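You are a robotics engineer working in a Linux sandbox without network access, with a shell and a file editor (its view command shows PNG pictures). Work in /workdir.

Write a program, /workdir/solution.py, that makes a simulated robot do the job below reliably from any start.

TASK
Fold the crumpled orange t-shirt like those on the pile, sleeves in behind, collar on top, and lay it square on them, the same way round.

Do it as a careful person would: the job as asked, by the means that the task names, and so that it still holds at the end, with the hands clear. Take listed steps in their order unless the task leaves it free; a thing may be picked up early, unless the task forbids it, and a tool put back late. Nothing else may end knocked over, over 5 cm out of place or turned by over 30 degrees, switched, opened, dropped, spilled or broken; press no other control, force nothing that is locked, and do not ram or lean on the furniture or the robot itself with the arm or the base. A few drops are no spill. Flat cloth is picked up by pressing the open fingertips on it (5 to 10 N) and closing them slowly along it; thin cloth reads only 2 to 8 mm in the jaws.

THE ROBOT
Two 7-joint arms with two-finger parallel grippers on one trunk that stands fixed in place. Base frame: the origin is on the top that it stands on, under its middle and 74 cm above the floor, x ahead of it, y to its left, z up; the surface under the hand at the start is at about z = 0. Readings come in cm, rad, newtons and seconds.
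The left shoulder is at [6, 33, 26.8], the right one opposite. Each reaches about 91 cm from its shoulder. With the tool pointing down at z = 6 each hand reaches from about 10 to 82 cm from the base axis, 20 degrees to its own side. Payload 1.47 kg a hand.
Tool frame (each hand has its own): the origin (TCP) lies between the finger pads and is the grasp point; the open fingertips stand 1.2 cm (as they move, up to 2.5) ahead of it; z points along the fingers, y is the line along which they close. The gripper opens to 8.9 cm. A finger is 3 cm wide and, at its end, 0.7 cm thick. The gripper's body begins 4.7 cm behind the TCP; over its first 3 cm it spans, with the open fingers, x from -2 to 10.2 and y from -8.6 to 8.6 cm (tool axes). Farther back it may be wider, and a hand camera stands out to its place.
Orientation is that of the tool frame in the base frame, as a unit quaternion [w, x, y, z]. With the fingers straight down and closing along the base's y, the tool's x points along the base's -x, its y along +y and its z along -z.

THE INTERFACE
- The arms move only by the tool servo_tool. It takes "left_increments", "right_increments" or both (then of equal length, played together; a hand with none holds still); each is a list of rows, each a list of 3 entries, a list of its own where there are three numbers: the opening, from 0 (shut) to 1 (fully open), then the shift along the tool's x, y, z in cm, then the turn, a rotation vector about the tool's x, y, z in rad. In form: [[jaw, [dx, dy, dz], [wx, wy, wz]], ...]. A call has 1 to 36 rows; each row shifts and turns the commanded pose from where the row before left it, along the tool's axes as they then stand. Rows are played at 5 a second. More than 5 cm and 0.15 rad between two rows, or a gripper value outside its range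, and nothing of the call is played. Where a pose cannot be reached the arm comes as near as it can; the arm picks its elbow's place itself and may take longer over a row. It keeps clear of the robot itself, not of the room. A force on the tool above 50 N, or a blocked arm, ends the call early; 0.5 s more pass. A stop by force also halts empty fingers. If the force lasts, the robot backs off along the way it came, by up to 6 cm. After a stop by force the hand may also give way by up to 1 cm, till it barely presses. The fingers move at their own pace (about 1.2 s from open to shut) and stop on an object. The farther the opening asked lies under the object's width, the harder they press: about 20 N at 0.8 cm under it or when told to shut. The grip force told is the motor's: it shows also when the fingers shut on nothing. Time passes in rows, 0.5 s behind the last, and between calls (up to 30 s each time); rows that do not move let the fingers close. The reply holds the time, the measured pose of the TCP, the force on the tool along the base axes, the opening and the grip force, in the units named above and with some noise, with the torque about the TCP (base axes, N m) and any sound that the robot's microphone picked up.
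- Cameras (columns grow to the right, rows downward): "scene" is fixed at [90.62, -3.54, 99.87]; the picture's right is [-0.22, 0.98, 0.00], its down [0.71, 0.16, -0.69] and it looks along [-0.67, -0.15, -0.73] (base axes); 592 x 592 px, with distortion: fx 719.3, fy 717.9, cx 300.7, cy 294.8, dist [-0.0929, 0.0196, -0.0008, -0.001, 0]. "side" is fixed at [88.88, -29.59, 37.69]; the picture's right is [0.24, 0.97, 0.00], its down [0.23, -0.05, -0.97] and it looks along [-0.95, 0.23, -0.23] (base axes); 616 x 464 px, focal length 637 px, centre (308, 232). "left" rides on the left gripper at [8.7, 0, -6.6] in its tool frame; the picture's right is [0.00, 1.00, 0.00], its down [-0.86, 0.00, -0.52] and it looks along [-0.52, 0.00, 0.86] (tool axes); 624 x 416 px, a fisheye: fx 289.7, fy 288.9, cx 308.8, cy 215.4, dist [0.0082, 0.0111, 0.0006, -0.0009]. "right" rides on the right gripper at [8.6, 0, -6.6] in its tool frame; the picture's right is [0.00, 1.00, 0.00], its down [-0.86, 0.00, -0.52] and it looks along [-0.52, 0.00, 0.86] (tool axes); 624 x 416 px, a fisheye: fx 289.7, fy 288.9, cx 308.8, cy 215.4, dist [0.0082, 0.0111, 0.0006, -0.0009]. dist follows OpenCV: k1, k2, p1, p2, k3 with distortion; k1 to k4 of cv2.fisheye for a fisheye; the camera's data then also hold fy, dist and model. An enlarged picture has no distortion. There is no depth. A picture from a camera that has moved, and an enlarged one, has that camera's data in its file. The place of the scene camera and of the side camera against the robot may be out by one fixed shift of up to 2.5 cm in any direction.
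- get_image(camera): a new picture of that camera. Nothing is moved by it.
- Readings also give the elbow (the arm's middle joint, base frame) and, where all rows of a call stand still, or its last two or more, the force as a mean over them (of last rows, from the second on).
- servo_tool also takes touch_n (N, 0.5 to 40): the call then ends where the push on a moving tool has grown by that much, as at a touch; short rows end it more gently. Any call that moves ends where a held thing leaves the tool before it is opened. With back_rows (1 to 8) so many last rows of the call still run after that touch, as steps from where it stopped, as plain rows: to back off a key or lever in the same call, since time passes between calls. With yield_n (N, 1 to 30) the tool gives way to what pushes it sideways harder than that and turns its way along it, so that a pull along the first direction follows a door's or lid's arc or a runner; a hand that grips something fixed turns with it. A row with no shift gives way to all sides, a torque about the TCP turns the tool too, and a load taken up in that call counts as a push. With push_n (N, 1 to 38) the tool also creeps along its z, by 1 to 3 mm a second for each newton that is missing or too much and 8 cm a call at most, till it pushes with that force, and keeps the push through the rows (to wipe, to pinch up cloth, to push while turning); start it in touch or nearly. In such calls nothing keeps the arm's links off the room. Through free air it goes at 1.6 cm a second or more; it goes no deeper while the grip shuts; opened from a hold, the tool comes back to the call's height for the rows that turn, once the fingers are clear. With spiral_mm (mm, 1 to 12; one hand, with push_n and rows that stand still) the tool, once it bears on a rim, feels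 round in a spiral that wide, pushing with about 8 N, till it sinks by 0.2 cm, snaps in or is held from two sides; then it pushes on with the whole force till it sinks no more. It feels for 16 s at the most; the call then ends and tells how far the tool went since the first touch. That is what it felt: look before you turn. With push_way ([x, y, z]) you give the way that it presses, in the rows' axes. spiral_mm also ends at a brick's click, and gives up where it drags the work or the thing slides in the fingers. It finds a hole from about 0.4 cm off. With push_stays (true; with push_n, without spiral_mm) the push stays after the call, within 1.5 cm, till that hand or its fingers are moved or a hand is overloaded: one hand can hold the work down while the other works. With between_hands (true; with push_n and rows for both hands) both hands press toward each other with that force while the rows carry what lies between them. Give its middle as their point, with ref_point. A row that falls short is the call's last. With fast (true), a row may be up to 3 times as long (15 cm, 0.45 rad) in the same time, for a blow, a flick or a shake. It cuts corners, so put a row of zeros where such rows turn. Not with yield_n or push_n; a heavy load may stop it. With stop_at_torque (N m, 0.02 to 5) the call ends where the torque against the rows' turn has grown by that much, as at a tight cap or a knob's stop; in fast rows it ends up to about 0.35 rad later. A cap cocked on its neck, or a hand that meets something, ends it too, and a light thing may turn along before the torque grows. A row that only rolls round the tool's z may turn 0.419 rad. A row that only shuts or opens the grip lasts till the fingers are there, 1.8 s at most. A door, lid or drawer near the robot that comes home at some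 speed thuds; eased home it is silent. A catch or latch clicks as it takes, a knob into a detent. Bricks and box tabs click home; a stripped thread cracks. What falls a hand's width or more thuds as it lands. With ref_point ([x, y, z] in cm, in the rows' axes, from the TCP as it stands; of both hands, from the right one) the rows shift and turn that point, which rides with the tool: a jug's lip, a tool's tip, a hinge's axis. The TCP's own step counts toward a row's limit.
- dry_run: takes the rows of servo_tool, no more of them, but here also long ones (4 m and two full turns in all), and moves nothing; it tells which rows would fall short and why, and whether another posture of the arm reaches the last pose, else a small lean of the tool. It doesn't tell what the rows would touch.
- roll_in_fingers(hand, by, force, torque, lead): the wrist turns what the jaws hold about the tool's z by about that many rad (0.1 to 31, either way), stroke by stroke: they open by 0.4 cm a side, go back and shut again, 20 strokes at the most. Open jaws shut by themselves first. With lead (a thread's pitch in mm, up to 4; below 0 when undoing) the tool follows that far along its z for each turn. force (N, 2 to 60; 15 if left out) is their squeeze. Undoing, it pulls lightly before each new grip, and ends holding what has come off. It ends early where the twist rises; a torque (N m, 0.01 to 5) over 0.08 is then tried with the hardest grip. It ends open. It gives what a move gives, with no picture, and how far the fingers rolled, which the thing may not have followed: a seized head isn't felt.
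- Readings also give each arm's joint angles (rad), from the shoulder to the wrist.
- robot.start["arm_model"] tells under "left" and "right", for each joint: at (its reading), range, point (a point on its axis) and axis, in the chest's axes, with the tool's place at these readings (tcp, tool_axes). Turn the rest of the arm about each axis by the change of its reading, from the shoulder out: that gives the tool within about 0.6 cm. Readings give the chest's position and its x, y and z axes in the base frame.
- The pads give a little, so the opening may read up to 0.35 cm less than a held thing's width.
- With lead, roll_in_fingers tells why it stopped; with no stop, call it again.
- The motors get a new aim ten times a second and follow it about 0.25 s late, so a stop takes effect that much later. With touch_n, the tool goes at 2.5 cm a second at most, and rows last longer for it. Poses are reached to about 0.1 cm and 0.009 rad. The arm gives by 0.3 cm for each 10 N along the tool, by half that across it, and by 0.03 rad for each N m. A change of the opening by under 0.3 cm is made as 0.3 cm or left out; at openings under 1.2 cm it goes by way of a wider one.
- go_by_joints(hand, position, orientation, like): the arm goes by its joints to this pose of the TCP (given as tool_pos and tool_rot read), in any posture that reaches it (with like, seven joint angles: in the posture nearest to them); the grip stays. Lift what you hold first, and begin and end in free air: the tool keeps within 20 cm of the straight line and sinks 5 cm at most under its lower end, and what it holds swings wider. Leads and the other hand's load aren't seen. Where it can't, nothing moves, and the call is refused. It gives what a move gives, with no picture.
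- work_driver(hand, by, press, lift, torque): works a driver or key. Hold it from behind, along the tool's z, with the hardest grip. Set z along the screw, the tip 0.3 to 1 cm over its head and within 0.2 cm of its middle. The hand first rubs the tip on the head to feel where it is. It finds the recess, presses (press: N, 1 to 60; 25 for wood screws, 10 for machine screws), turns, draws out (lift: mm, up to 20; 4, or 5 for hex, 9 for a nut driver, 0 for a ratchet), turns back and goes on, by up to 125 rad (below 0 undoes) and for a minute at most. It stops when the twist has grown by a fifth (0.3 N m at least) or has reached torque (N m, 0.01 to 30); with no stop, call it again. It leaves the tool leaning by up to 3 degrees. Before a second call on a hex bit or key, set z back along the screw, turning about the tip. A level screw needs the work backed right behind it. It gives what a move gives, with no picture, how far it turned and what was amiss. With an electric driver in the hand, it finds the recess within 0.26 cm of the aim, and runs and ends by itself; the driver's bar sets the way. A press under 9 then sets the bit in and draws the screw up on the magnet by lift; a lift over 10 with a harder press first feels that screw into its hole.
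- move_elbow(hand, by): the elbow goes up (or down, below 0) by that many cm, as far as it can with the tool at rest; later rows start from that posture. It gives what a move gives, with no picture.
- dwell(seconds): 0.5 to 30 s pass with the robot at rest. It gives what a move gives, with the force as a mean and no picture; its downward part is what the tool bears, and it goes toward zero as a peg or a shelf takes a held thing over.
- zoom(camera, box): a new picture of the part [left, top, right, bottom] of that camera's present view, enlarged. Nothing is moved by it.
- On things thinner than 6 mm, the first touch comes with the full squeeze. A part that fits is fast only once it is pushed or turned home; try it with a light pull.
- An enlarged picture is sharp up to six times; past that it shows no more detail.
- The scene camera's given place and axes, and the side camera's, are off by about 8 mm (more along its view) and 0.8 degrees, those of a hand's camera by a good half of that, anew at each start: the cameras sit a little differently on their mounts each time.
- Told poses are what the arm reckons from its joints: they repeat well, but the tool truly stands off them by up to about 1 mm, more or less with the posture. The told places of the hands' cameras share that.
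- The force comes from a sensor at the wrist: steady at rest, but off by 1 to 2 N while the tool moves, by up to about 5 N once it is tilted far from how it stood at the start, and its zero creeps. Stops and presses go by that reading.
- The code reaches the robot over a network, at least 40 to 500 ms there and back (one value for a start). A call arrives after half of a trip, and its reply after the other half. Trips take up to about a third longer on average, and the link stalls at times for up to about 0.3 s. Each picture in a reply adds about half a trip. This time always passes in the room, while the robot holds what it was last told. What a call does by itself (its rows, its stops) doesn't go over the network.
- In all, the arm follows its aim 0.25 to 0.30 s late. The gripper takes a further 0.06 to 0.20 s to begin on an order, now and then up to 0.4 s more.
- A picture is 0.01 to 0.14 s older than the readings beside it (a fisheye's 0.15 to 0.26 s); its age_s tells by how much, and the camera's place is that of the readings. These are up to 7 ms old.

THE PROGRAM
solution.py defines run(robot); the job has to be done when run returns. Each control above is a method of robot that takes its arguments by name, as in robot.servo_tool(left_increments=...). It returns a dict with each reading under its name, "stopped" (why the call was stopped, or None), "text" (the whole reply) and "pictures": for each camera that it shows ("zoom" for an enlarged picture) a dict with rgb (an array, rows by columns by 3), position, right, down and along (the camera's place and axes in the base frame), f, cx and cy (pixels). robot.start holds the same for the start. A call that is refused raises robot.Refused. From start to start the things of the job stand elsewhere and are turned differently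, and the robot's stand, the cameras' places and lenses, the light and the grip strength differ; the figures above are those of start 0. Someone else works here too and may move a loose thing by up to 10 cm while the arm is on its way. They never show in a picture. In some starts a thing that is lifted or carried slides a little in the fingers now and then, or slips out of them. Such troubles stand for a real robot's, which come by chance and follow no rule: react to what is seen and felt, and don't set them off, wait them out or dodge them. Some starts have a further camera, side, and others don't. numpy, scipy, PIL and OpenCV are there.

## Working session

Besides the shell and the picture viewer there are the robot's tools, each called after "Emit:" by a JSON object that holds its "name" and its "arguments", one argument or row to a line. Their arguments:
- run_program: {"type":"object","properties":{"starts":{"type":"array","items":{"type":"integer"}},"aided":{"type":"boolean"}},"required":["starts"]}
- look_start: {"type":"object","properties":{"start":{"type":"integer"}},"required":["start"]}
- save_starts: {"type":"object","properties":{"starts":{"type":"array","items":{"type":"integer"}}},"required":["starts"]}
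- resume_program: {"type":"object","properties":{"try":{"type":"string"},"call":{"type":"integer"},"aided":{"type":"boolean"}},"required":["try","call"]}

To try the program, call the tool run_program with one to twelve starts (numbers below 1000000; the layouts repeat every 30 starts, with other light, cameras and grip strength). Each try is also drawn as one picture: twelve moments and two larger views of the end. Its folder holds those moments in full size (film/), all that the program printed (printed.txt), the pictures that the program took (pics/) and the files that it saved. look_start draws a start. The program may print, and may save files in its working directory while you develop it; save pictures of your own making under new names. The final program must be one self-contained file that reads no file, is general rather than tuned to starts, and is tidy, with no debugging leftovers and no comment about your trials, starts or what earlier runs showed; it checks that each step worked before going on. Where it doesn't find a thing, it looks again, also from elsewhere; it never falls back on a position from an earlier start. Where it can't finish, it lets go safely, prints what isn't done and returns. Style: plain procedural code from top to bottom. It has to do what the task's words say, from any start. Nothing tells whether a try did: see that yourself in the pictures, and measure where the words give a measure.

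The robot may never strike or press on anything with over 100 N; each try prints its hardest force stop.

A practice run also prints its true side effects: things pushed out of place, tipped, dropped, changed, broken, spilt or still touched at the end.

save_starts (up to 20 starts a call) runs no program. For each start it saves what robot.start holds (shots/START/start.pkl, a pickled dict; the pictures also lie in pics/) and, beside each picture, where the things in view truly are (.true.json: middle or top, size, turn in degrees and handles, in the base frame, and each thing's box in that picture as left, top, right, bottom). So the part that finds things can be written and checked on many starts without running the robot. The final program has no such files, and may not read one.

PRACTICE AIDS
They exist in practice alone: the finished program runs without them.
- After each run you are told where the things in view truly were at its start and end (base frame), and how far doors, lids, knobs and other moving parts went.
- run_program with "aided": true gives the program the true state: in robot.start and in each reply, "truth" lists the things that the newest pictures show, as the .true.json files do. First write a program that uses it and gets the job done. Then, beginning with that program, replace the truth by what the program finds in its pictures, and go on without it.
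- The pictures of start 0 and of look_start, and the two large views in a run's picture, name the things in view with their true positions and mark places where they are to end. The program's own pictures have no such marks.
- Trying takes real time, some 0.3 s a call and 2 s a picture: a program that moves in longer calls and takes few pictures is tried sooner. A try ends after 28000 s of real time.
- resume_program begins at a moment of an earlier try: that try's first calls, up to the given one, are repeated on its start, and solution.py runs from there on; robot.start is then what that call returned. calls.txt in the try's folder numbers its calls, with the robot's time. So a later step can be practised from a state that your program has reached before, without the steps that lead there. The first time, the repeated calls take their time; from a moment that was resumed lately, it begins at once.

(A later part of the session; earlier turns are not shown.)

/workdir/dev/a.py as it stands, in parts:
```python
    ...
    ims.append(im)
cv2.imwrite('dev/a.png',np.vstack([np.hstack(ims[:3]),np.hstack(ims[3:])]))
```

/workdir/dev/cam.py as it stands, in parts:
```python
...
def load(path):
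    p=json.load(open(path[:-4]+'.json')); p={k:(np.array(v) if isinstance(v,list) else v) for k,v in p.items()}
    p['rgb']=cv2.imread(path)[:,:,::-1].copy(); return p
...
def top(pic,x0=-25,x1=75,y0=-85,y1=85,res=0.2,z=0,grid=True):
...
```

Emit:
{"name": "run_program", "arguments": {
  "starts": [0,2,3,7,8,27,10,21,6,19,23,20],
  "aided": true
}}

```text
start 0: the program ran to its end; ended at 41 s after 17 calls; force stops 0; side effects: none; picture: runs/006_start0/film.png
truly, at the start (base frame, cm): orange t-shirt middle [22.5, -9.4, 2.6], its own corners (two of the hem, then the upper outer ends) [[28.0, -7.0, 0.6], [25.4, -11.7, 0.2], [21.5, -6.1, 0.1], [22.9, -24.0, 0.7]], the middle of its top edge [18.6, -13.3, 0.2], 21% lying open; folded orange t-shirt middle [30.7, 32.1, 3.1], turned 91.0 degrees; folded orange t-shirt middle [31.0, 31.7, 1.0], turned 89.0 degrees
truly, at the end (base frame, cm): orange t-shirt middle [30.8, -3.3, 1.8], its own corners (two of the hem, then the upper outer ends) [[30.4, 17.4, 1.2], [35.8, 11.9, 0.2], [34.3, -10.1, 0.1], [37.2, -10.6, 0.1]], the middle of its top edge [35.9, -20.3, 0.3], 27% lying open
hem_hems

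start 2: the program ran to its end; ended at 42 s after 17 calls; force stops 0; side effects: none; picture: runs/006_start2/film.png
truly, at the start (base frame, cm): orange t-shirt middle [29.8, -11.2, 2.6], its own corners (two of the hem, then the upper outer ends) [[35.6, -10.0, 0.6], [32.2, -14.1, 0.2], [29.5, -7.8, 0.1], [27.2, -25.6, 0.7]], the middle of its top edge [25.1, -14.3, 0.2], 20% lying open; folded orange t-shirt middle [30.7, 32.1, 3.1], turned 91.0 degrees; folded orange t-shirt middle [31.0, 31.7, 1.0], turned 89.0 degrees
truly, at the end (base frame, cm): orange t-shirt middle [31.0, -3.0, 1.7], its own corners (two of the hem, then the upper outer ends) [[31.1, 16.2, 0.7], [37.8, 9.4, 0.2], [34.3, -10.5, 0.1], [37.4, -9.6, 0.1]], the middle of its top edge [36.2, -19.4, 0.2], 30% lying open
hem_hems

start 3: the program ran to its end; ended at 62 s after 29 calls; force stops 0; side effects: none; picture: runs/006_start3/film.png
truly, at the start (base frame, cm): orange t-shirt middle [26.0, -6.7, 2.6], its own corners (two of the hem, then the upper outer ends) [[31.2, -3.6, 0.6], [29.2, -8.6, 0.2], [24.6, -3.5, 0.1], [28.2, -21.1, 0.7]], the middle of its top edge [22.6, -11.0, 0.2], 20% lying open
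truly, at the end (base frame, cm): orange t-shirt middle [31.0, -7.2, 0.4], its own corners (two of the hem, then the upper outer ends) [[25.1, -17.6, 0.2], [22.6, -33.9, 0.2], [52.1, -16.4, -5.1], [20.0, 17.0, 2.5]], the middle of its top edge [44.1, 9.2, 0.2], 75% lying open
slv_ends

start 7: the program ran to its end; ended at 56 s after 29 calls; force stops 0; side effects: none; picture: runs/006_start7/film.png
truly, at the start (base frame, cm): orange t-shirt middle [19.5, -8.8, 2.6], its own corners (two of the hem, then the upper outer ends) [[25.3, -7.3, 0.6], [22.1, -11.6, 0.2], [19.0, -5.4, 0.1], [17.7, -23.3, 0.7]], the middle of its top edge [15.1, -12.1, 0.2], 20% lying open
truly, at the end (base frame, cm): orange t-shirt middle [31.4, 0.6, 0.7], its own corners (two of the hem, then the upper outer ends) [[50.3, -19.2, 0.9], [53.0, 9.1, -5.7], [27.4, 13.7, 0.1], [21.1, -20.4, 1.3]], the middle of its top edge [14.0, 4.2, 0.6], 70% lying open
slv_ends

start 8: the program ran to its end; ended at 62 s after 28 calls; force stops 0; side effects: none; picture: runs/006_start8/film.png
truly, at the start (base frame, cm): orange t-shirt middle [21.6, -4.4, 2.6], its own corners (two of the hem, then the upper outer ends) [[27.4, -2.7, 0.6], [24.2, -7.1, 0.2], [21.1, -0.9, 0.1], [20.0, -18.9, 0.7]], the middle of its top edge [17.2, -7.7, 0.2], 20% lying open
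truly, at the end (base frame, cm): orange t-shirt middle [27.3, 2.7, 1.3], its own corners (two of the hem, then the upper outer ends) [[47.0, 2.4, 0.2], [33.8, 9.2, 0.1], [31.2, 16.7, 0.1], [23.4, -24.7, 0.8]], the middle of its top edge [30.7, -3.9, 0.2], 43% lying open
slv_slvs

start 27: the program ran to its end; ended at 76 s after 29 calls; force stops 0; side effects: none; picture: runs/006_start27/film.png
truly, at the start (base frame, cm): orange t-shirt middle [30.7, -9.5, 2.6], its own corners (two of the hem, then the upper outer ends) [[35.8, -6.4, 0.6], [33.9, -11.4, 0.2], [29.3, -6.3, 0.1], [33.0, -23.9, 0.7]], the middle of its top edge [27.3, -13.9, 0.2], 20% lying open
truly, at the end (base frame, cm): orange t-shirt middle [31.1, -7.2, 0.4], its own corners (two of the hem, then the upper outer ends) [[53.5, 7.8, -3.8], [52.3, -26.9, 0.1], [21.6, -30.9, 0.7], [21.1, 19.1, 1.1]], the middle of its top edge [29.6, -5.5, 0.6], 72% lying open; folded orange t-shirt middle [30.8, 32.3, 3.1], turned 90.0 degrees; folded orange t-shirt middle [31.1, 31.8, 1.0], turned 88.0 degrees; grey wash basket middle [1.0, -64.0, 4.3], turned 90.0 degrees
slv_slvs

start 10: the program ran to its end; ended at 72 s after 28 calls; force stops 0; side effects: none; picture: runs/006_start10/film.png
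truly, at the start (base frame, cm): orange t-shirt middle [21.0, -15.6, 2.6], its own corners (two of the hem, then the upper outer ends) [[26.2, -12.7, 0.6], [24.1, -17.6, 0.2], [19.7, -12.3, 0.1], [22.5, -30.1, 0.7]], the middle of its top edge [17.3, -19.8, 0.2], 20% lying open; folded orange t-shirt middle [30.7, 32.1, 3.1], turned 91.0 degrees; folded orange t-shirt middle [31.0, 31.7, 1.0], turned 89.0 degrees
truly, at the end (base frame, cm): orange t-shirt middle [26.3, -5.1, 0.9], its own corners (two of the hem, then the upper outer ends) [[22.2, 15.2, 0.9], [28.5, 21.0, 0.2], [46.7, -12.3, 0.6], [32.8, -18.3, 0.6]], the middle of its top edge [22.9, -25.9, 0.2], 49% lying open
hem_ends

start 21: the program ran to its end; ended at 58 s after 29 calls; force stops 0; side effects: none; picture: runs/006_start21/film.png
truly, at the start (base frame, cm): orange t-shirt middle [25.0, -6.5, 2.6], its own corners (two of the hem, then the upper outer ends) [[29.9, -3.2, 0.6], [28.3, -8.3, 0.2], [23.4, -3.4, 0.1], [28.0, -20.8, 0.7]], the middle of its top edge [21.8, -11.1, 0.2], 20% lying open; folded orange t-shirt middle [30.7, 32.1, 3.1], turned 91.0 degrees; folded orange t-shirt middle [31.0, 31.7, 1.0], turned 89.0 degrees
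truly, at the end (base frame, cm): orange t-shirt middle [25.9, -5.4, 0.9], its own corners (two of the hem, then the upper outer ends) [[22.8, 14.2, 0.7], [28.3, 21.1, 0.2], [45.7, -12.0, 0.1], [32.8, -18.7, 1.5]], the middle of its top edge [23.1, -25.9, 0.2], 47% lying open
hem_ends

start 6: the program ran to its end; ended at 102 s after 39 calls; force stops 0; side effects: none; picture: runs/006_start6/film.png
truly, at the start (base frame, cm): orange t-shirt middle [23.0, -13.0, 2.6], its own corners (two of the hem, then the upper outer ends) [[17.8, -15.9, 0.6], [19.9, -11.0, 0.2], [24.3, -16.3, 0.1], [21.5, 1.5, 0.7]], the middle of its top edge [26.7, -8.8, 0.2], 20% lying open; folded orange t-shirt middle [14.3, -57.1, 3.1], turned -89.0 degrees; folded orange t-shirt middle [14.0, -56.7, 1.0], turned -91.0 degrees
truly, at the end (base frame, cm): orange t-shirt middle [25.0, -0.6, 1.5], its own corners (two of the hem, then the upper outer ends) [[20.5, -31.5, 0.8], [36.7, -9.9, 0.2], [15.1, 19.1, 0.9], [32.8, 1.1, 0.4]], the middle of its top edge [22.2, 15.6, 3.6], 39% lying open
top_ends

start 19: the program ran to its end; ended at 94 s after 39 calls; force stops 0; side effects: none; picture: runs/006_start19/film.png
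truly, at the start (base frame, cm): orange t-shirt middle [14.7, -5.6, 2.6], its own corners (two of the hem, then the upper outer ends) [[9.3, -8.1, 0.6], [11.7, -3.3, 0.2], [15.8, -8.9, 0.1], [14.0, 9.0, 0.7]], the middle of its top edge [18.6, -1.6, 0.2], 20% lying open; folded orange t-shirt middle [14.3, -52.1, 3.1], turned -89.0 degrees; folded orange t-shirt middle [14.0, -51.7, 1.0], turned -91.0 degrees
truly, at the end (base frame, cm): orange t-shirt middle [23.9, -6.6, 1.3], its own corners (two of the hem, then the upper outer ends) [[20.4, -29.7, 0.4], [33.7, -5.6, 0.2], [22.0, 13.3, 2.2], [18.4, -28.8, 2.3]], the middle of its top edge [30.1, -5.1, 1.8], 34% lying open
top_ends

start 23: the program ran to its end; ended at 89 s after 40 calls; force stops 0; side effects: none; picture: runs/006_start23/film.png
truly, at the start (base frame, cm): orange t-shirt middle [22.4, -3.4, 2.6], its own corners (two of the hem, then the upper outer ends) [[27.9, -1.0, 0.6], [25.4, -5.7, 0.2], [21.4, -0.1, 0.1], [22.9, -18.0, 0.7]], the middle of its top edge [18.5, -7.4, 0.2], 20% lying open; folded orange t-shirt middle [30.7, 32.1, 3.1], turned 91.0 degrees; folded orange t-shirt middle [31.0, 31.7, 1.0], turned 89.0 degrees
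truly, at the end (base frame, cm): orange t-shirt middle [23.7, -12.2, 1.6], its own corners (two of the hem, then the upper outer ends) [[15.2, -15.7, 1.6], [16.6, 6.6, 1.5], [42.3, -7.0, 0.8], [31.2, -26.1, 0.1]], the middle of its top edge [31.5, -12.6, 1.2], 37% lying open
slv_hem_hems

start 20: the program ran to its end; ended at 61 s after 28 calls; force stops 0; side effects: none; picture: runs/006_start20/film.png
truly, at the start (base frame, cm): orange t-shirt middle [24.1, -18.0, 2.6], its own corners (two of the hem, then the upper outer ends) [[18.5, -20.1, 0.6], [21.4, -15.5, 0.2], [24.9, -21.4, 0.1], [24.7, -3.4, 0.7]], the middle of its top edge [28.3, -14.4, 0.2], 20% lying open; folded orange t-shirt middle [14.2, -57.1, 3.1], turned -89.0 degrees; folded orange t-shirt middle [13.9, -56.7, 1.0], turned -91.0 degrees
truly, at the end (base frame, cm): orange t-shirt middle [25.8, -10.1, 1.0], its own corners (two of the hem, then the upper outer ends) [[37.4, -6.8, 0.5], [27.6, -27.8, 2.2], [37.6, -28.7, 0.1], [23.7, 17.5, 0.1]], the middle of its top edge [35.4, -1.9, 0.2], 49% lying open
slv_ends
```

```bash
cd /workdir; ls runs/006_start0; grep -h '!!\|no room' runs/006_*/log.txt | cut -c1-220
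```

```text
calls.txt
film
film.png
log.txt
pics
printed.txt
solution.py
v01_heap.png
v02_one.png
[ 40.0  391] no room
[ 60.5 1036]     !! stopped in row 3 (left hand): the force on the tool changed by as much as was asked; the commanded pose now lies on the row's line, as far along as the tool got
[ 81.5 1320]     !! stopped in row 4 (right hand): the force on the tool changed by as much as was asked; the commanded pose now lies on the row's line, as far along as the tool got
[ 41.0  516] no room
[ 53.4  779]     !! stopped in row 5 (left hand): the force on the tool changed by as much as was asked; the commanded pose now lies on the row's line, as far along as the tool got
[ 49.5  866]     !! stopped in row 3 (right hand): the force on the tool changed by as much as was asked; the commanded pose now lies on the row's line, as far along as the tool got
[ 76.7 1060]     !! stopped in row 3 (left hand): the force on the tool changed by as much as was asked; the commanded pose now lies on the row's line, as far along as the tool got
[ 65.5  787]     !! stopped in row 10 (left hand): the force on the tool changed by as much as was asked; the commanded pose now lies on the row's line, as far along as the tool got
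[ 74.5  930]     !! stopped in row 3 (left hand): the arm was blocked (upper arm on something outside); the commanded pose is now the measured one
[ 52.6  694]     !! stopped in row 6 (left hand): the force on the tool changed by as much as was asked; the commanded pose now lies on the row's line, as far along as the tool got
[ 88.4 1301]     !! stopped in row 9 (right hand): the force on the tool changed by as much as was asked; the commanded pose now lies on the row's line, as far along as the tool got
[ 24.9  324]     !! stopped in row 10 (right hand): the held thing left the tool; the commanded pose is now the measured one
[ 44.5  805]     !! stopped in row 3 (left hand): the force on the tool changed by as much as was asked; the commanded pose now lies on the row's line, as far along as the tool got
[ 27.6  280]     !! stopped in row 5 (right hand): the held thing left the tool; the commanded pose is now the measured one
[ 52.1 1000]     !! stopped in row 3 (right hand): the force on the tool changed by as much as was asked; the commanded pose now lies on the row's line, as far along as the tool got
```

```bash
cd /workdir; cat > dev/sheet.py <<'E'
import sys,glob,cv2,numpy as np
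run=sys.argv[1]; pat=sys.argv[2]; cols=int(sys.argv[3]); half=len(sys.argv)>4 and sys.argv[4]=='h'; sc=float(sys.argv[5]) if len(sys.argv)>5 else 1
ims=[]
for d in sorted(glob.glob(f'runs/{run}_*'),key=lambda d:int(d.split('start')[-1].split('_')[0])):
    for p in pat.split(','):
        for f in sorted(glob.glob(f'{d}/{p}')):
            im=cv2.imread(f)
            if half: im=im[:,im.shape[1]//2:]
            im=cv2.resize(im,None,fx=sc,fy=sc,interpolation=cv2.INTER_AREA) if sc!=1 else im.copy()
            cv2.putText(im,d.split('start')[-1]+' '+f.split('/')[-1][:-4],(3,14),0,0.5,(255,0,0),1); ims.append(im)
h=max(i.shape[0] for i in ims); w=max(i.shape[1] for i in ims)
ims=[cv2.copyMakeBorder(i,0,h-i.shape[0],0,w-i.shape[1],0) for i in ims]
while len(ims)%cols: ims.append(ims[0]*0)
cv2.imwrite('dev/a.png',np.vstack([np.hstack(ims[i:i+cols]) for i in range(0,len(ims),cols)]))
E
python3 dev/sheet.py 006 'v0[2-9]*.png' 5 h; for s in 3 7 8 27 10 23 20 6 19; do echo $s $(grep stretched runs/006_start$s/log.txt | sed 's/.*own_corners//'); grep -B2 stretched runs/006_start$s/log.txt | head -1; done; cut -c1-200 runs/006_start3/log.txt | tail -24
```

```text
3 ': [[50.7, -16.3, 35.2], [51.5, -33.2, 42.7], [58.5, -15.2, 12.3], [55.2, 17.1, 47.0]], 'lies_open': 0.2, 'neck': [56.5, 9.5, 24.4]}
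[ 52.6  694]     l [54.0, 16.7, 49.6, -9.9, -14.8, 0.0] g0.68 F[-0.9, -3.1, -1.2] r [54.2, -28.8, 49.7, 206.6, -14.6, -0.4] g0.44 F[0.0, 3.3, 0.1]
7 ': [[57.5, -15.8, 16.7], [57.9, 9.2, 14.4], [53.6, 14.2, 39.4], [55.6, -25.4, 45.7]], 'lies_open': 0.16, 'neck': [51.2, 0.5, 40.1]}
[ 44.5  805]     l [53.6, 13.2, 49.9, 22.2, -14.6, 2.8] g0.84 F[0.6, -13.1, -0.2] r [53.9, -24.5, 49.8, 186.1, -14.6, -3.0] g0.44 F[-0.5, 13.3, -0.5]
8 ': [[58.7, 1.7, 23.4], [54.8, 11.9, 30.8], [52.4, 15.2, 27.3], [56.4, -24.5, 48.8]], 'lies_open': 0.21, 'neck': [52.2, -1.2, 35.7]}
[ 52.1 1000]     l [53.8, 13.1, 49.7, -10.8, -14.9, 2.4] g0.69 F[1.7, -14.3, -0.3] r [53.8, -24.5, 49.8, 360.7, -14.6, -3.1] g0.40 F[-1.3, 14.7, -0.2]
27 ': [[58.2, 11.0, 13.6], [53.6, -22.5, 13.3], [55.4, -30.6, 47.5], [54.7, 18.5, 47.4]], 'lies_open': 0.2, 'neck': [57.1, -6.3, 47.7]}
[ 65.5  787]     l [54.0, 18.5, 49.7, 12.7, -14.7, -0.0] g0.41 F[0.4, -2.3, -0.5] r [54.1, -30.6, 49.8, 181.8, -14.7, -0.1] g0.41 F[-0.3, 3.4, -0.3]
10 ': [[54.7, 15.3, 44.0], [50.4, 21.4, 32.6], [55.2, -13.1, 18.6], [57.5, -19.3, 35.1]], 'lies_open': 0.18, 'neck': [56.0, -26.0, 44.0]}
[ 60.5 1036]     l [54.1, 14.7, 49.6, -6.6, -14.6, 0.3] g0.93 F[0.1, -7.3, 0.2] r [53.8, -26.4, 49.7, 167.3, -14.9, -0.8] g0.47 F[0.0, 7.4, -0.6]
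23 ': [[55.4, -16.0, 45.7], [54.2, 5.9, 46.7], [55.1, -5.8, 16.4], [55.1, -23.8, 23.9]], 'lies_open': 0.18, 'neck': [50.8, -14.3, 26.8]}
[ 76.7 1060]     l [53.9, 5.1, 49.7, 158.9, -14.5, 0.8] g0.43 F[0.4, -6.3, -0.6] r [54.0, -16.3, 49.5, 210.3, -14.7, -0.3] g0.50 F[-0.7, 6.5, -0.4]
20 ': [[46.7, -5.7, 21.3], [51.5, -27.9, 36.1], [52.2, -28.5, 29.7], [49.3, 17.1, 45.8]], 'lies_open': 0.21, 'neck': [49.6, -1.7, 31.5]}
[ 53.4  779]     l [48.0, 16.3, 49.5, -0.8, 0.5, -0.2] g0.44 F[-0.1, -2.8, -0.2] r [48.0, -28.2, 49.6, 342.8, 0.1, 0.1] g0.44 F[-0.1, 2.7, -0.6]
6 ': [[49.6, -31.0, 47.5], [47.4, -8.8, 22.8], [41.1, 19.0, 46.6], [52.7, 1.7, 36.3]], 'lies_open': 0.2, 'neck': [48.4, 16.6, 48.9]}
[ 88.4 1301]     l [48.1, 18.4, 49.8, 187.7, 0.4, -0.2] g0.67 F[-0.2, -2.7, -0.9] r [48.0, -30.2, 49.7, 337.3, 0.0, 0.0] g0.39 F[0.2, 2.5, -0.4]
19 ': [[45.8, -30.1, 45.0], [45.6, -4.1, 23.7], [48.0, 14.8, 46.9], [46.1, -28.5, 47.4]], 'lies_open': 0.23, 'neck': [53.3, -4.9, 41.8]}
[ 81.5 1320]     l [48.0, 15.9, 49.6, 203.3, -14.4, 0.2] g0.68 F[-0.1, -3.6, -0.5] r [47.8, -27.7, 49.7, 199.8, 0.1, 0.0] g0.43 F[-0.2, 3.4, -0.5]
[ 17.1   62]     r [27.8, -19.0, 3.5, 188.8, 14.7, 2.2] g4.52 F[-0.1, 0.4, 3.9]
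[ 24.7  232]     r [27.7, -19.0, 3.1, 188.6, 14.8, 2.1] g0.28 F[0.2, 1.2, 6.1]
[ 31.5  362]     r [32.8, 17.0, 4.1, 188.8, 0.2, 0.5] g0.24 F[0.2, 0.1, 0.4]
[ 33.5  393]     r [32.9, 16.8, 12.1, 188.9, 0.1, 0.2] g4.48 F[0.5, -0.4, 0.2]
[ 33.5  394] back 3.9 apart 10.3 l: r:
[ 37.6  407]     l [36.9, 15.2, 46.0, 0.2, 13.8, -0.1] g8.88 F[0.9, -0.6, 0.9] r [36.9, -14.9, 46.0, 359.9, 14.1, -0.0] g8.88 F[0.2, 0.6, -0.4]
[ 39.0  410] look [ 0.476 -0.115 -0.03   1.464  0.11   2.009 -2.656] [ 0.433 -0.11   0.009  1.459  0.117  2.014 -2.66 ]
[ 39.0  414] one {'name': 'orange t-shirt', 'centre': [36.6, -10.5, 1.7], 'corners': [[32.7, 16.0, 0.6], [26.9, -27.1, 1.1], [44.4, -29.1, 0.2], [35.7, 16.2, 2.5]], 'top_z': 5.7, 'own_corners': [[40.7
[ 39.0  414] (0, 1) 2.8 apart 13.1 l: r:
[ 39.0  414] (1, 0) -7.4 apart -7.4 l:reach -1.4@4 r:reach 0.1@4,joints -3.2@5,self 0.5@5,mast -5.9@2,walls -1.4@0
[ 42.4  419]     l [33.7, 13.1, 12.4, 1.4, 0.2, 0.2] g4.44 F[0.0, 0.0, 0.1] r [42.3, -27.0, 12.3, 218.2, 0.3, -0.0] g4.48 F[0.3, 0.1, 0.2]
[ 43.5  434]     l [33.8, 13.3, 3.3, 1.8, 0.1, -0.2] g4.44 F[0.2, -0.2, 0.7] r [42.2, -27.0, 3.4, 218.8, -0.2, -0.1] g4.48 F[0.0, 0.1, 1.5]
[ 44.5  457]     l [33.8, 13.2, 2.9, 1.9, -0.1, -0.0] g4.44 F[-0.9, 0.3, 3.3] r [42.3, -27.0, 3.2, 218.9, -0.2, -0.1] g4.48 F[0.1, -0.1, 3.5]
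[ 47.9  559]     l [34.0, 13.1, 3.0, 1.6, -0.3, 0.1] g0.72 F[-0.1, -1.5, 6.1] r [42.4, -26.9, 3.2, 219.0, -0.8, 0.1] g0.44 F[-0.6, 0.9, 7.1]
[ 50.9  649]     l [54.1, 15.2, 49.5, -10.1, -14.4, -0.2] g0.68 F[-0.6, -1.0, -1.7] r [54.2, -27.2, 49.5, 206.6, -14.5, -0.2] g0.44 F[-0.1, 1.2, -0.2]
[ 52.6  694]     l [54.0, 16.7, 49.6, -9.9, -14.8, 0.0] g0.68 F[-0.9, -3.1, -1.2] r [54.2, -28.8, 49.7, 206.6, -14.6, -0.4] g0.44 F[0.0, 3.3, 0.1]
[ 52.6  694]     !! stopped in row 6 (left hand): the force on the tool changed by as much as was asked; the commanded pose now lies on the row's line, as far along as the tool got
[ 52.6  697] stretched {'name': 'orange t-shirt', 'centre': [56.1, -6.9, 36.9], 'corners': [[56.4, 17.4, 47.3], [53.2, 17.0, 46.1], [51.5, -33.2, 42.7], [57.4, -30.3, 38.0]], 'top_z': 49.2, 'own_corne
[ 55.9  770]     l [22.2, 16.1, 4.5, -9.8, -0.2, -0.2] g0.68 F[-0.1, -2.4, -0.2] r [22.3, -28.4, 4.4, 206.5, 24.4, 0.1] g0.44 F[0.6, 3.8, -0.8]
[ 58.9  827]     l [22.1, 16.1, 12.4, -9.8, -0.1, -0.2] g4.48 F[0.1, 0.3, -0.1] r [22.2, -28.4, 12.4, 206.4, 24.8, 0.3] g4.44 F[0.3, 1.0, -0.6]
[ 58.9  827] back 0.7 apart 11.8 l:walls 0.7@0 r:
[ 61.7  832]     l [37.0, 15.0, 46.0, -0.2, 13.8, 0.2] g8.88 F[0.8, -0.5, 0.8] r [37.0, -14.9, 46.1, 360.5, 13.7, -0.2] g8.88 F[0.1, 0.6, -0.6]
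[ 61.7  832] look [ 0.576 -0.115 -0.119  1.464  0.105  2.005 -2.651] [ 0.625 -0.113 -0.161  1.459  0.101  2.005 -2.651]
[ 61.7  836] laid {'name': 'orange t-shirt', 'centre': [31.0, -7.2, 0.4], 'corners': [[19.1, 16.5, 1.3], [18.7, -30.0, 1.4], [51.5, -18.9, -0.2], [49.4, 6.5, 0.3]], 'top_z': 3.7, 'own_corners': [[25.1
```

View /workdir/dev/a.png

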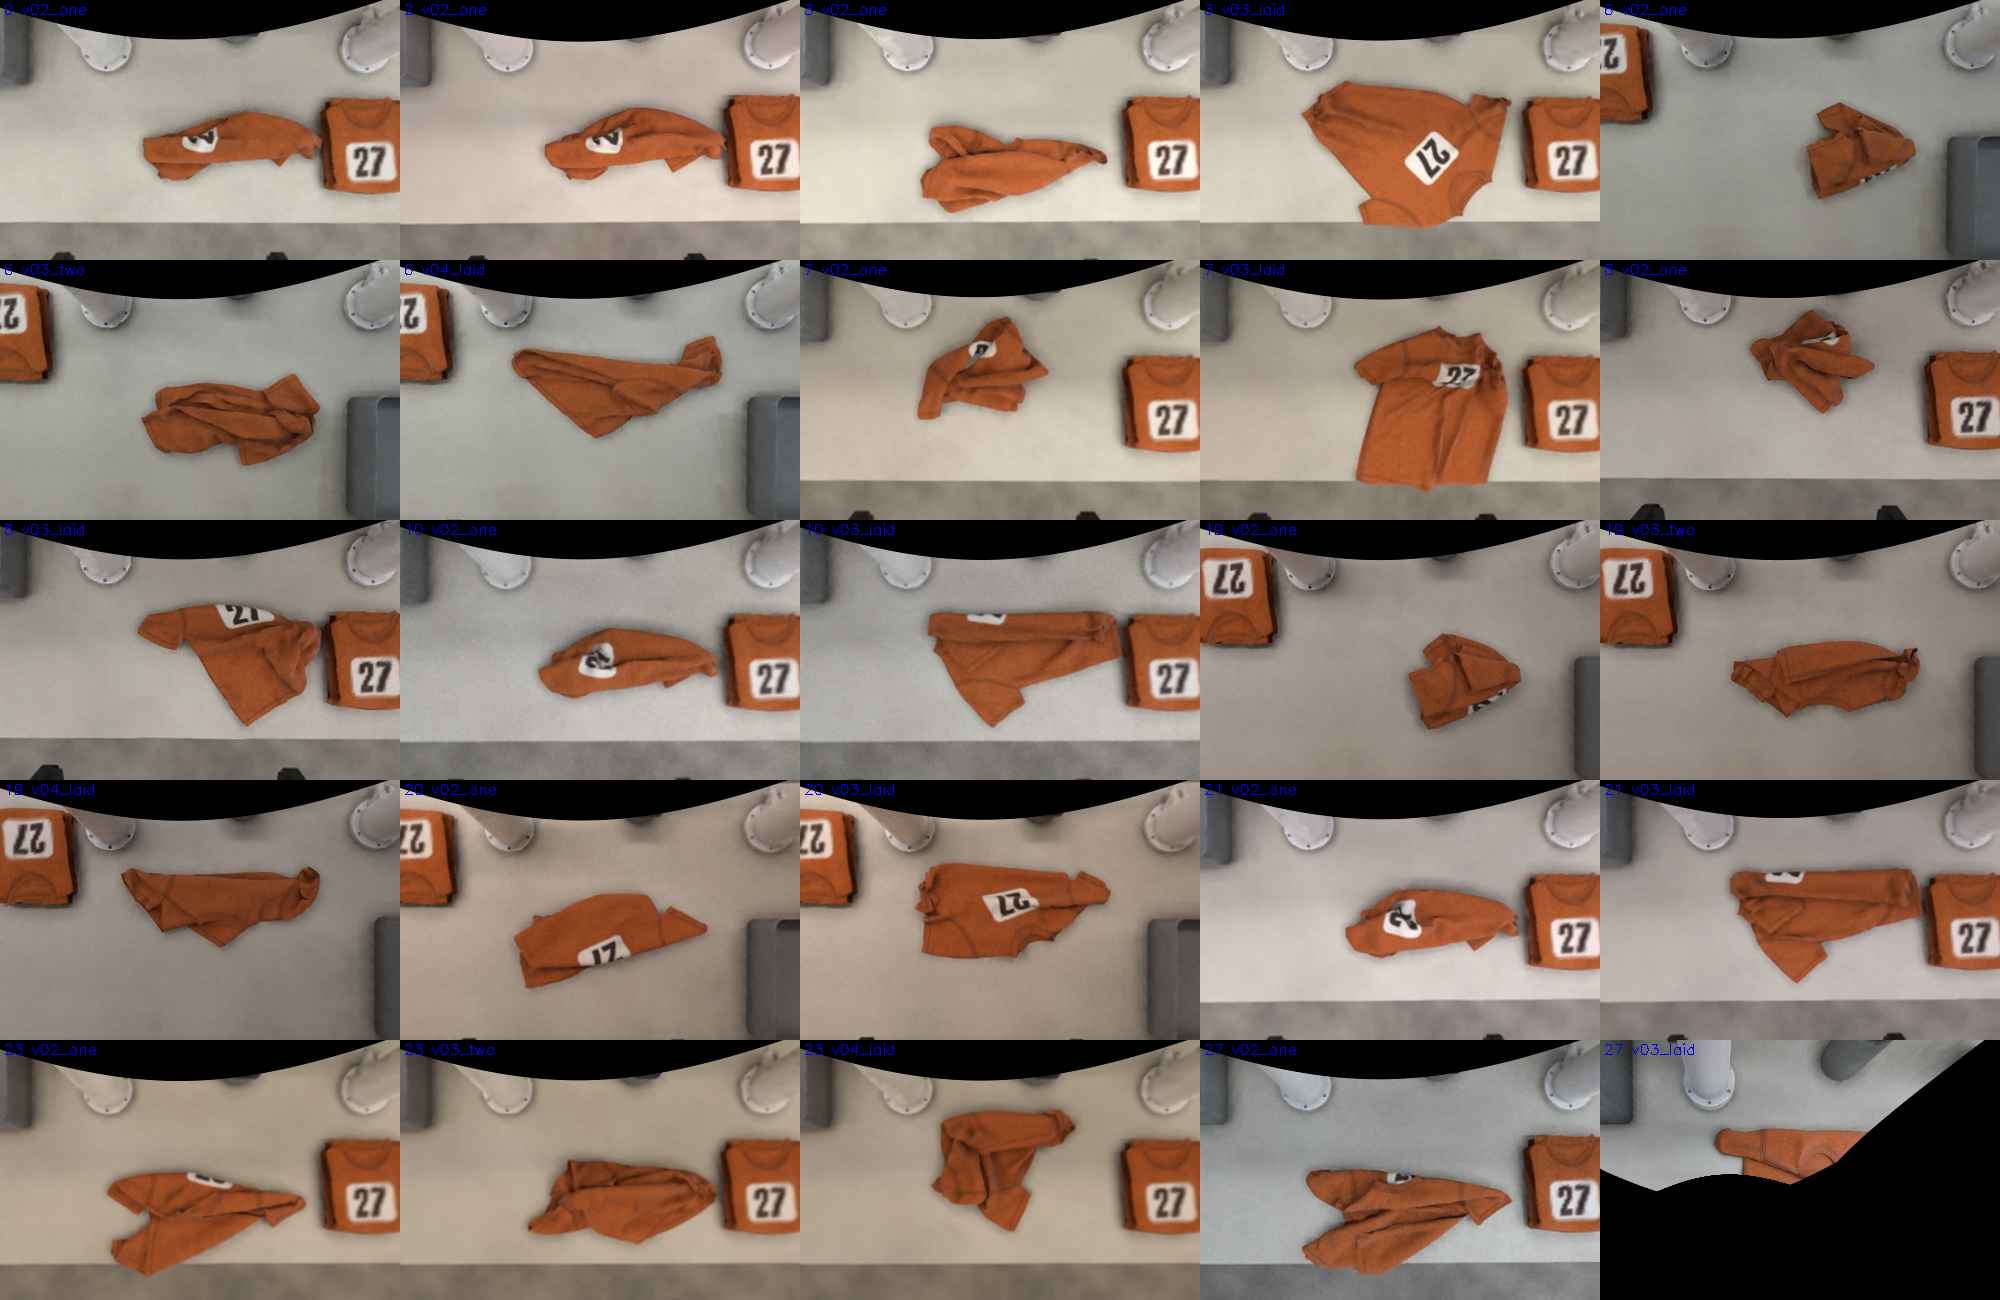

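```bash
cd /workdir; for s in 7 8 27 23 20; do echo $s; sed -n '/heap/,/back/p' runs/006_start$s/log.txt | cut -c1-130| tail -7 | head -5; done; cat > dev/a.py <<'E'
import sys,glob; sys.path.insert(0,'dev')
from cam import *
ims=[]
for s in (3,7):
    f=sorted(glob.glob(f'runs/006_start{s}/pics/*right.png'))[-1]
    ims.append(top(load(f),5,60,-38,24,0.07,0.5))
cv2.imwrite('dev/a.png',np.hstack(ims))
E
python3 dev/a.py
```

```text
7
[ 14.2   39]     r [17.9, -21.2, 3.8, 353.1, 35.2, -4.3] g4.40 F[-0.3, 0.2, 1.4]
[ 15.3   62]     r [17.8, -21.2, 3.6, 353.1, 34.7, -4.3] g4.40 F[0.3, -0.1, 4.4]
[ 22.6  240]     r [17.8, -21.1, 3.6, 353.0, 34.7, -4.6] g0.20 F[0.2, -0.1, 8.2]
[ 24.9  324]     r [29.4, -29.5, 41.2, 352.9, 6.6, -0.8] g0.09 F[0.4, -0.1, 0.4]
[ 24.9  324]     !! stopped in row 10 (right hand): the held thing left the tool; the commanded pose is now the measured one
8
[ 17.4   58]     r [20.2, -16.8, 3.8, 353.5, 34.8, -4.0] g4.49 F[0.7, 0.7, 2.0]
[ 18.6   84]     r [20.1, -16.7, 3.6, 353.5, 34.6, -4.1] g4.49 F[1.2, 0.5, 3.1]
[ 25.8  243]     r [20.0, -16.7, 3.6, 353.6, 34.5, -3.9] g0.20 F[0.7, 1.4, 8.2]
[ 27.6  280]     r [22.4, -19.9, 23.9, 353.6, 27.3, -3.1] g0.00 F[0.2, 0.2, 0.2]
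[ 27.6  280]     !! stopped in row 5 (right hand): the held thing left the tool; the commanded pose is now the measured one
27
[ 18.8   31]     l [35.9, 45.2, 36.2, 39.9, 0.1, -0.1] g8.87 F[0.3, 0.1, 0.2] r [32.8, -21.8, 12.6, 189.0, 14.6, 2.4] g4.41 F[-0.2
[ 20.2   43]     r [32.6, -21.8, 3.7, 189.0, 15.2, 2.2] g4.41 F[-0.7, 0.5, 2.1]
[ 21.6   72]     r [32.7, -21.8, 3.5, 189.0, 14.9, 2.0] g4.44 F[-0.2, 0.3, 4.8]
[ 26.1  173]     r [32.5, -21.8, 2.9, 189.1, 14.7, 2.3] g0.20 F[-0.9, -0.4, 8.5]
[ 33.6  308]     r [32.8, 16.9, 4.4, 189.1, 0.5, -0.1] g0.20 F[0.1, 0.2, -0.2]
23
[ 14.9   28]     l [36.1, 45.0, 35.9, 39.7, 0.2, 0.2] g8.89 F[-0.1, 0.1, 0.1] r [22.9, -16.0, 12.6, 182.4, 14.9, 0.5] g4.46 F[0.0,
[ 16.0   41]     r [22.9, -15.9, 3.8, 182.1, 15.3, 0.6] g4.46 F[-0.2, -0.6, 1.2]
[ 17.1   59]     r [22.8, -15.9, 3.5, 182.1, 15.1, 0.4] g4.54 F[-0.1, -0.6, 4.3]
[ 22.0  167]     r [22.7, -15.8, 2.9, 181.8, 14.7, 0.4] g0.22 F[0.3, -0.4, 7.2]
[ 29.1  308]     r [32.8, 17.0, 4.1, 181.9, 0.1, 0.2] g0.22 F[0.2, -0.2, 0.1]
20
[ 15.3   26]     l [35.9, 45.1, 35.9, 40.1, -0.0, 0.4] g8.88 F[-0.2, 0.0, -0.3] r [24.7, -5.5, 12.3, 357.6, -0.2, 0.0] g4.47 F[0.1
[ 16.3   39]     r [24.6, -5.5, 3.4, 357.5, -0.1, 0.1] g4.47 F[0.0, -0.2, 1.6]
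[ 17.3   61]     r [24.6, -5.4, 3.2, 357.6, -0.2, 0.1] g4.51 F[-0.3, -0.1, 4.2]
[ 24.1  213]     r [24.6, -5.4, 2.8, 357.6, -0.2, -0.1] g0.23 F[-0.4, -0.1, 6.1]
[ 31.1  347]     r [32.9, 17.1, 4.2, 357.6, 0.3, 0.1] g0.23 F[0.3, -0.3, 0.1]
```

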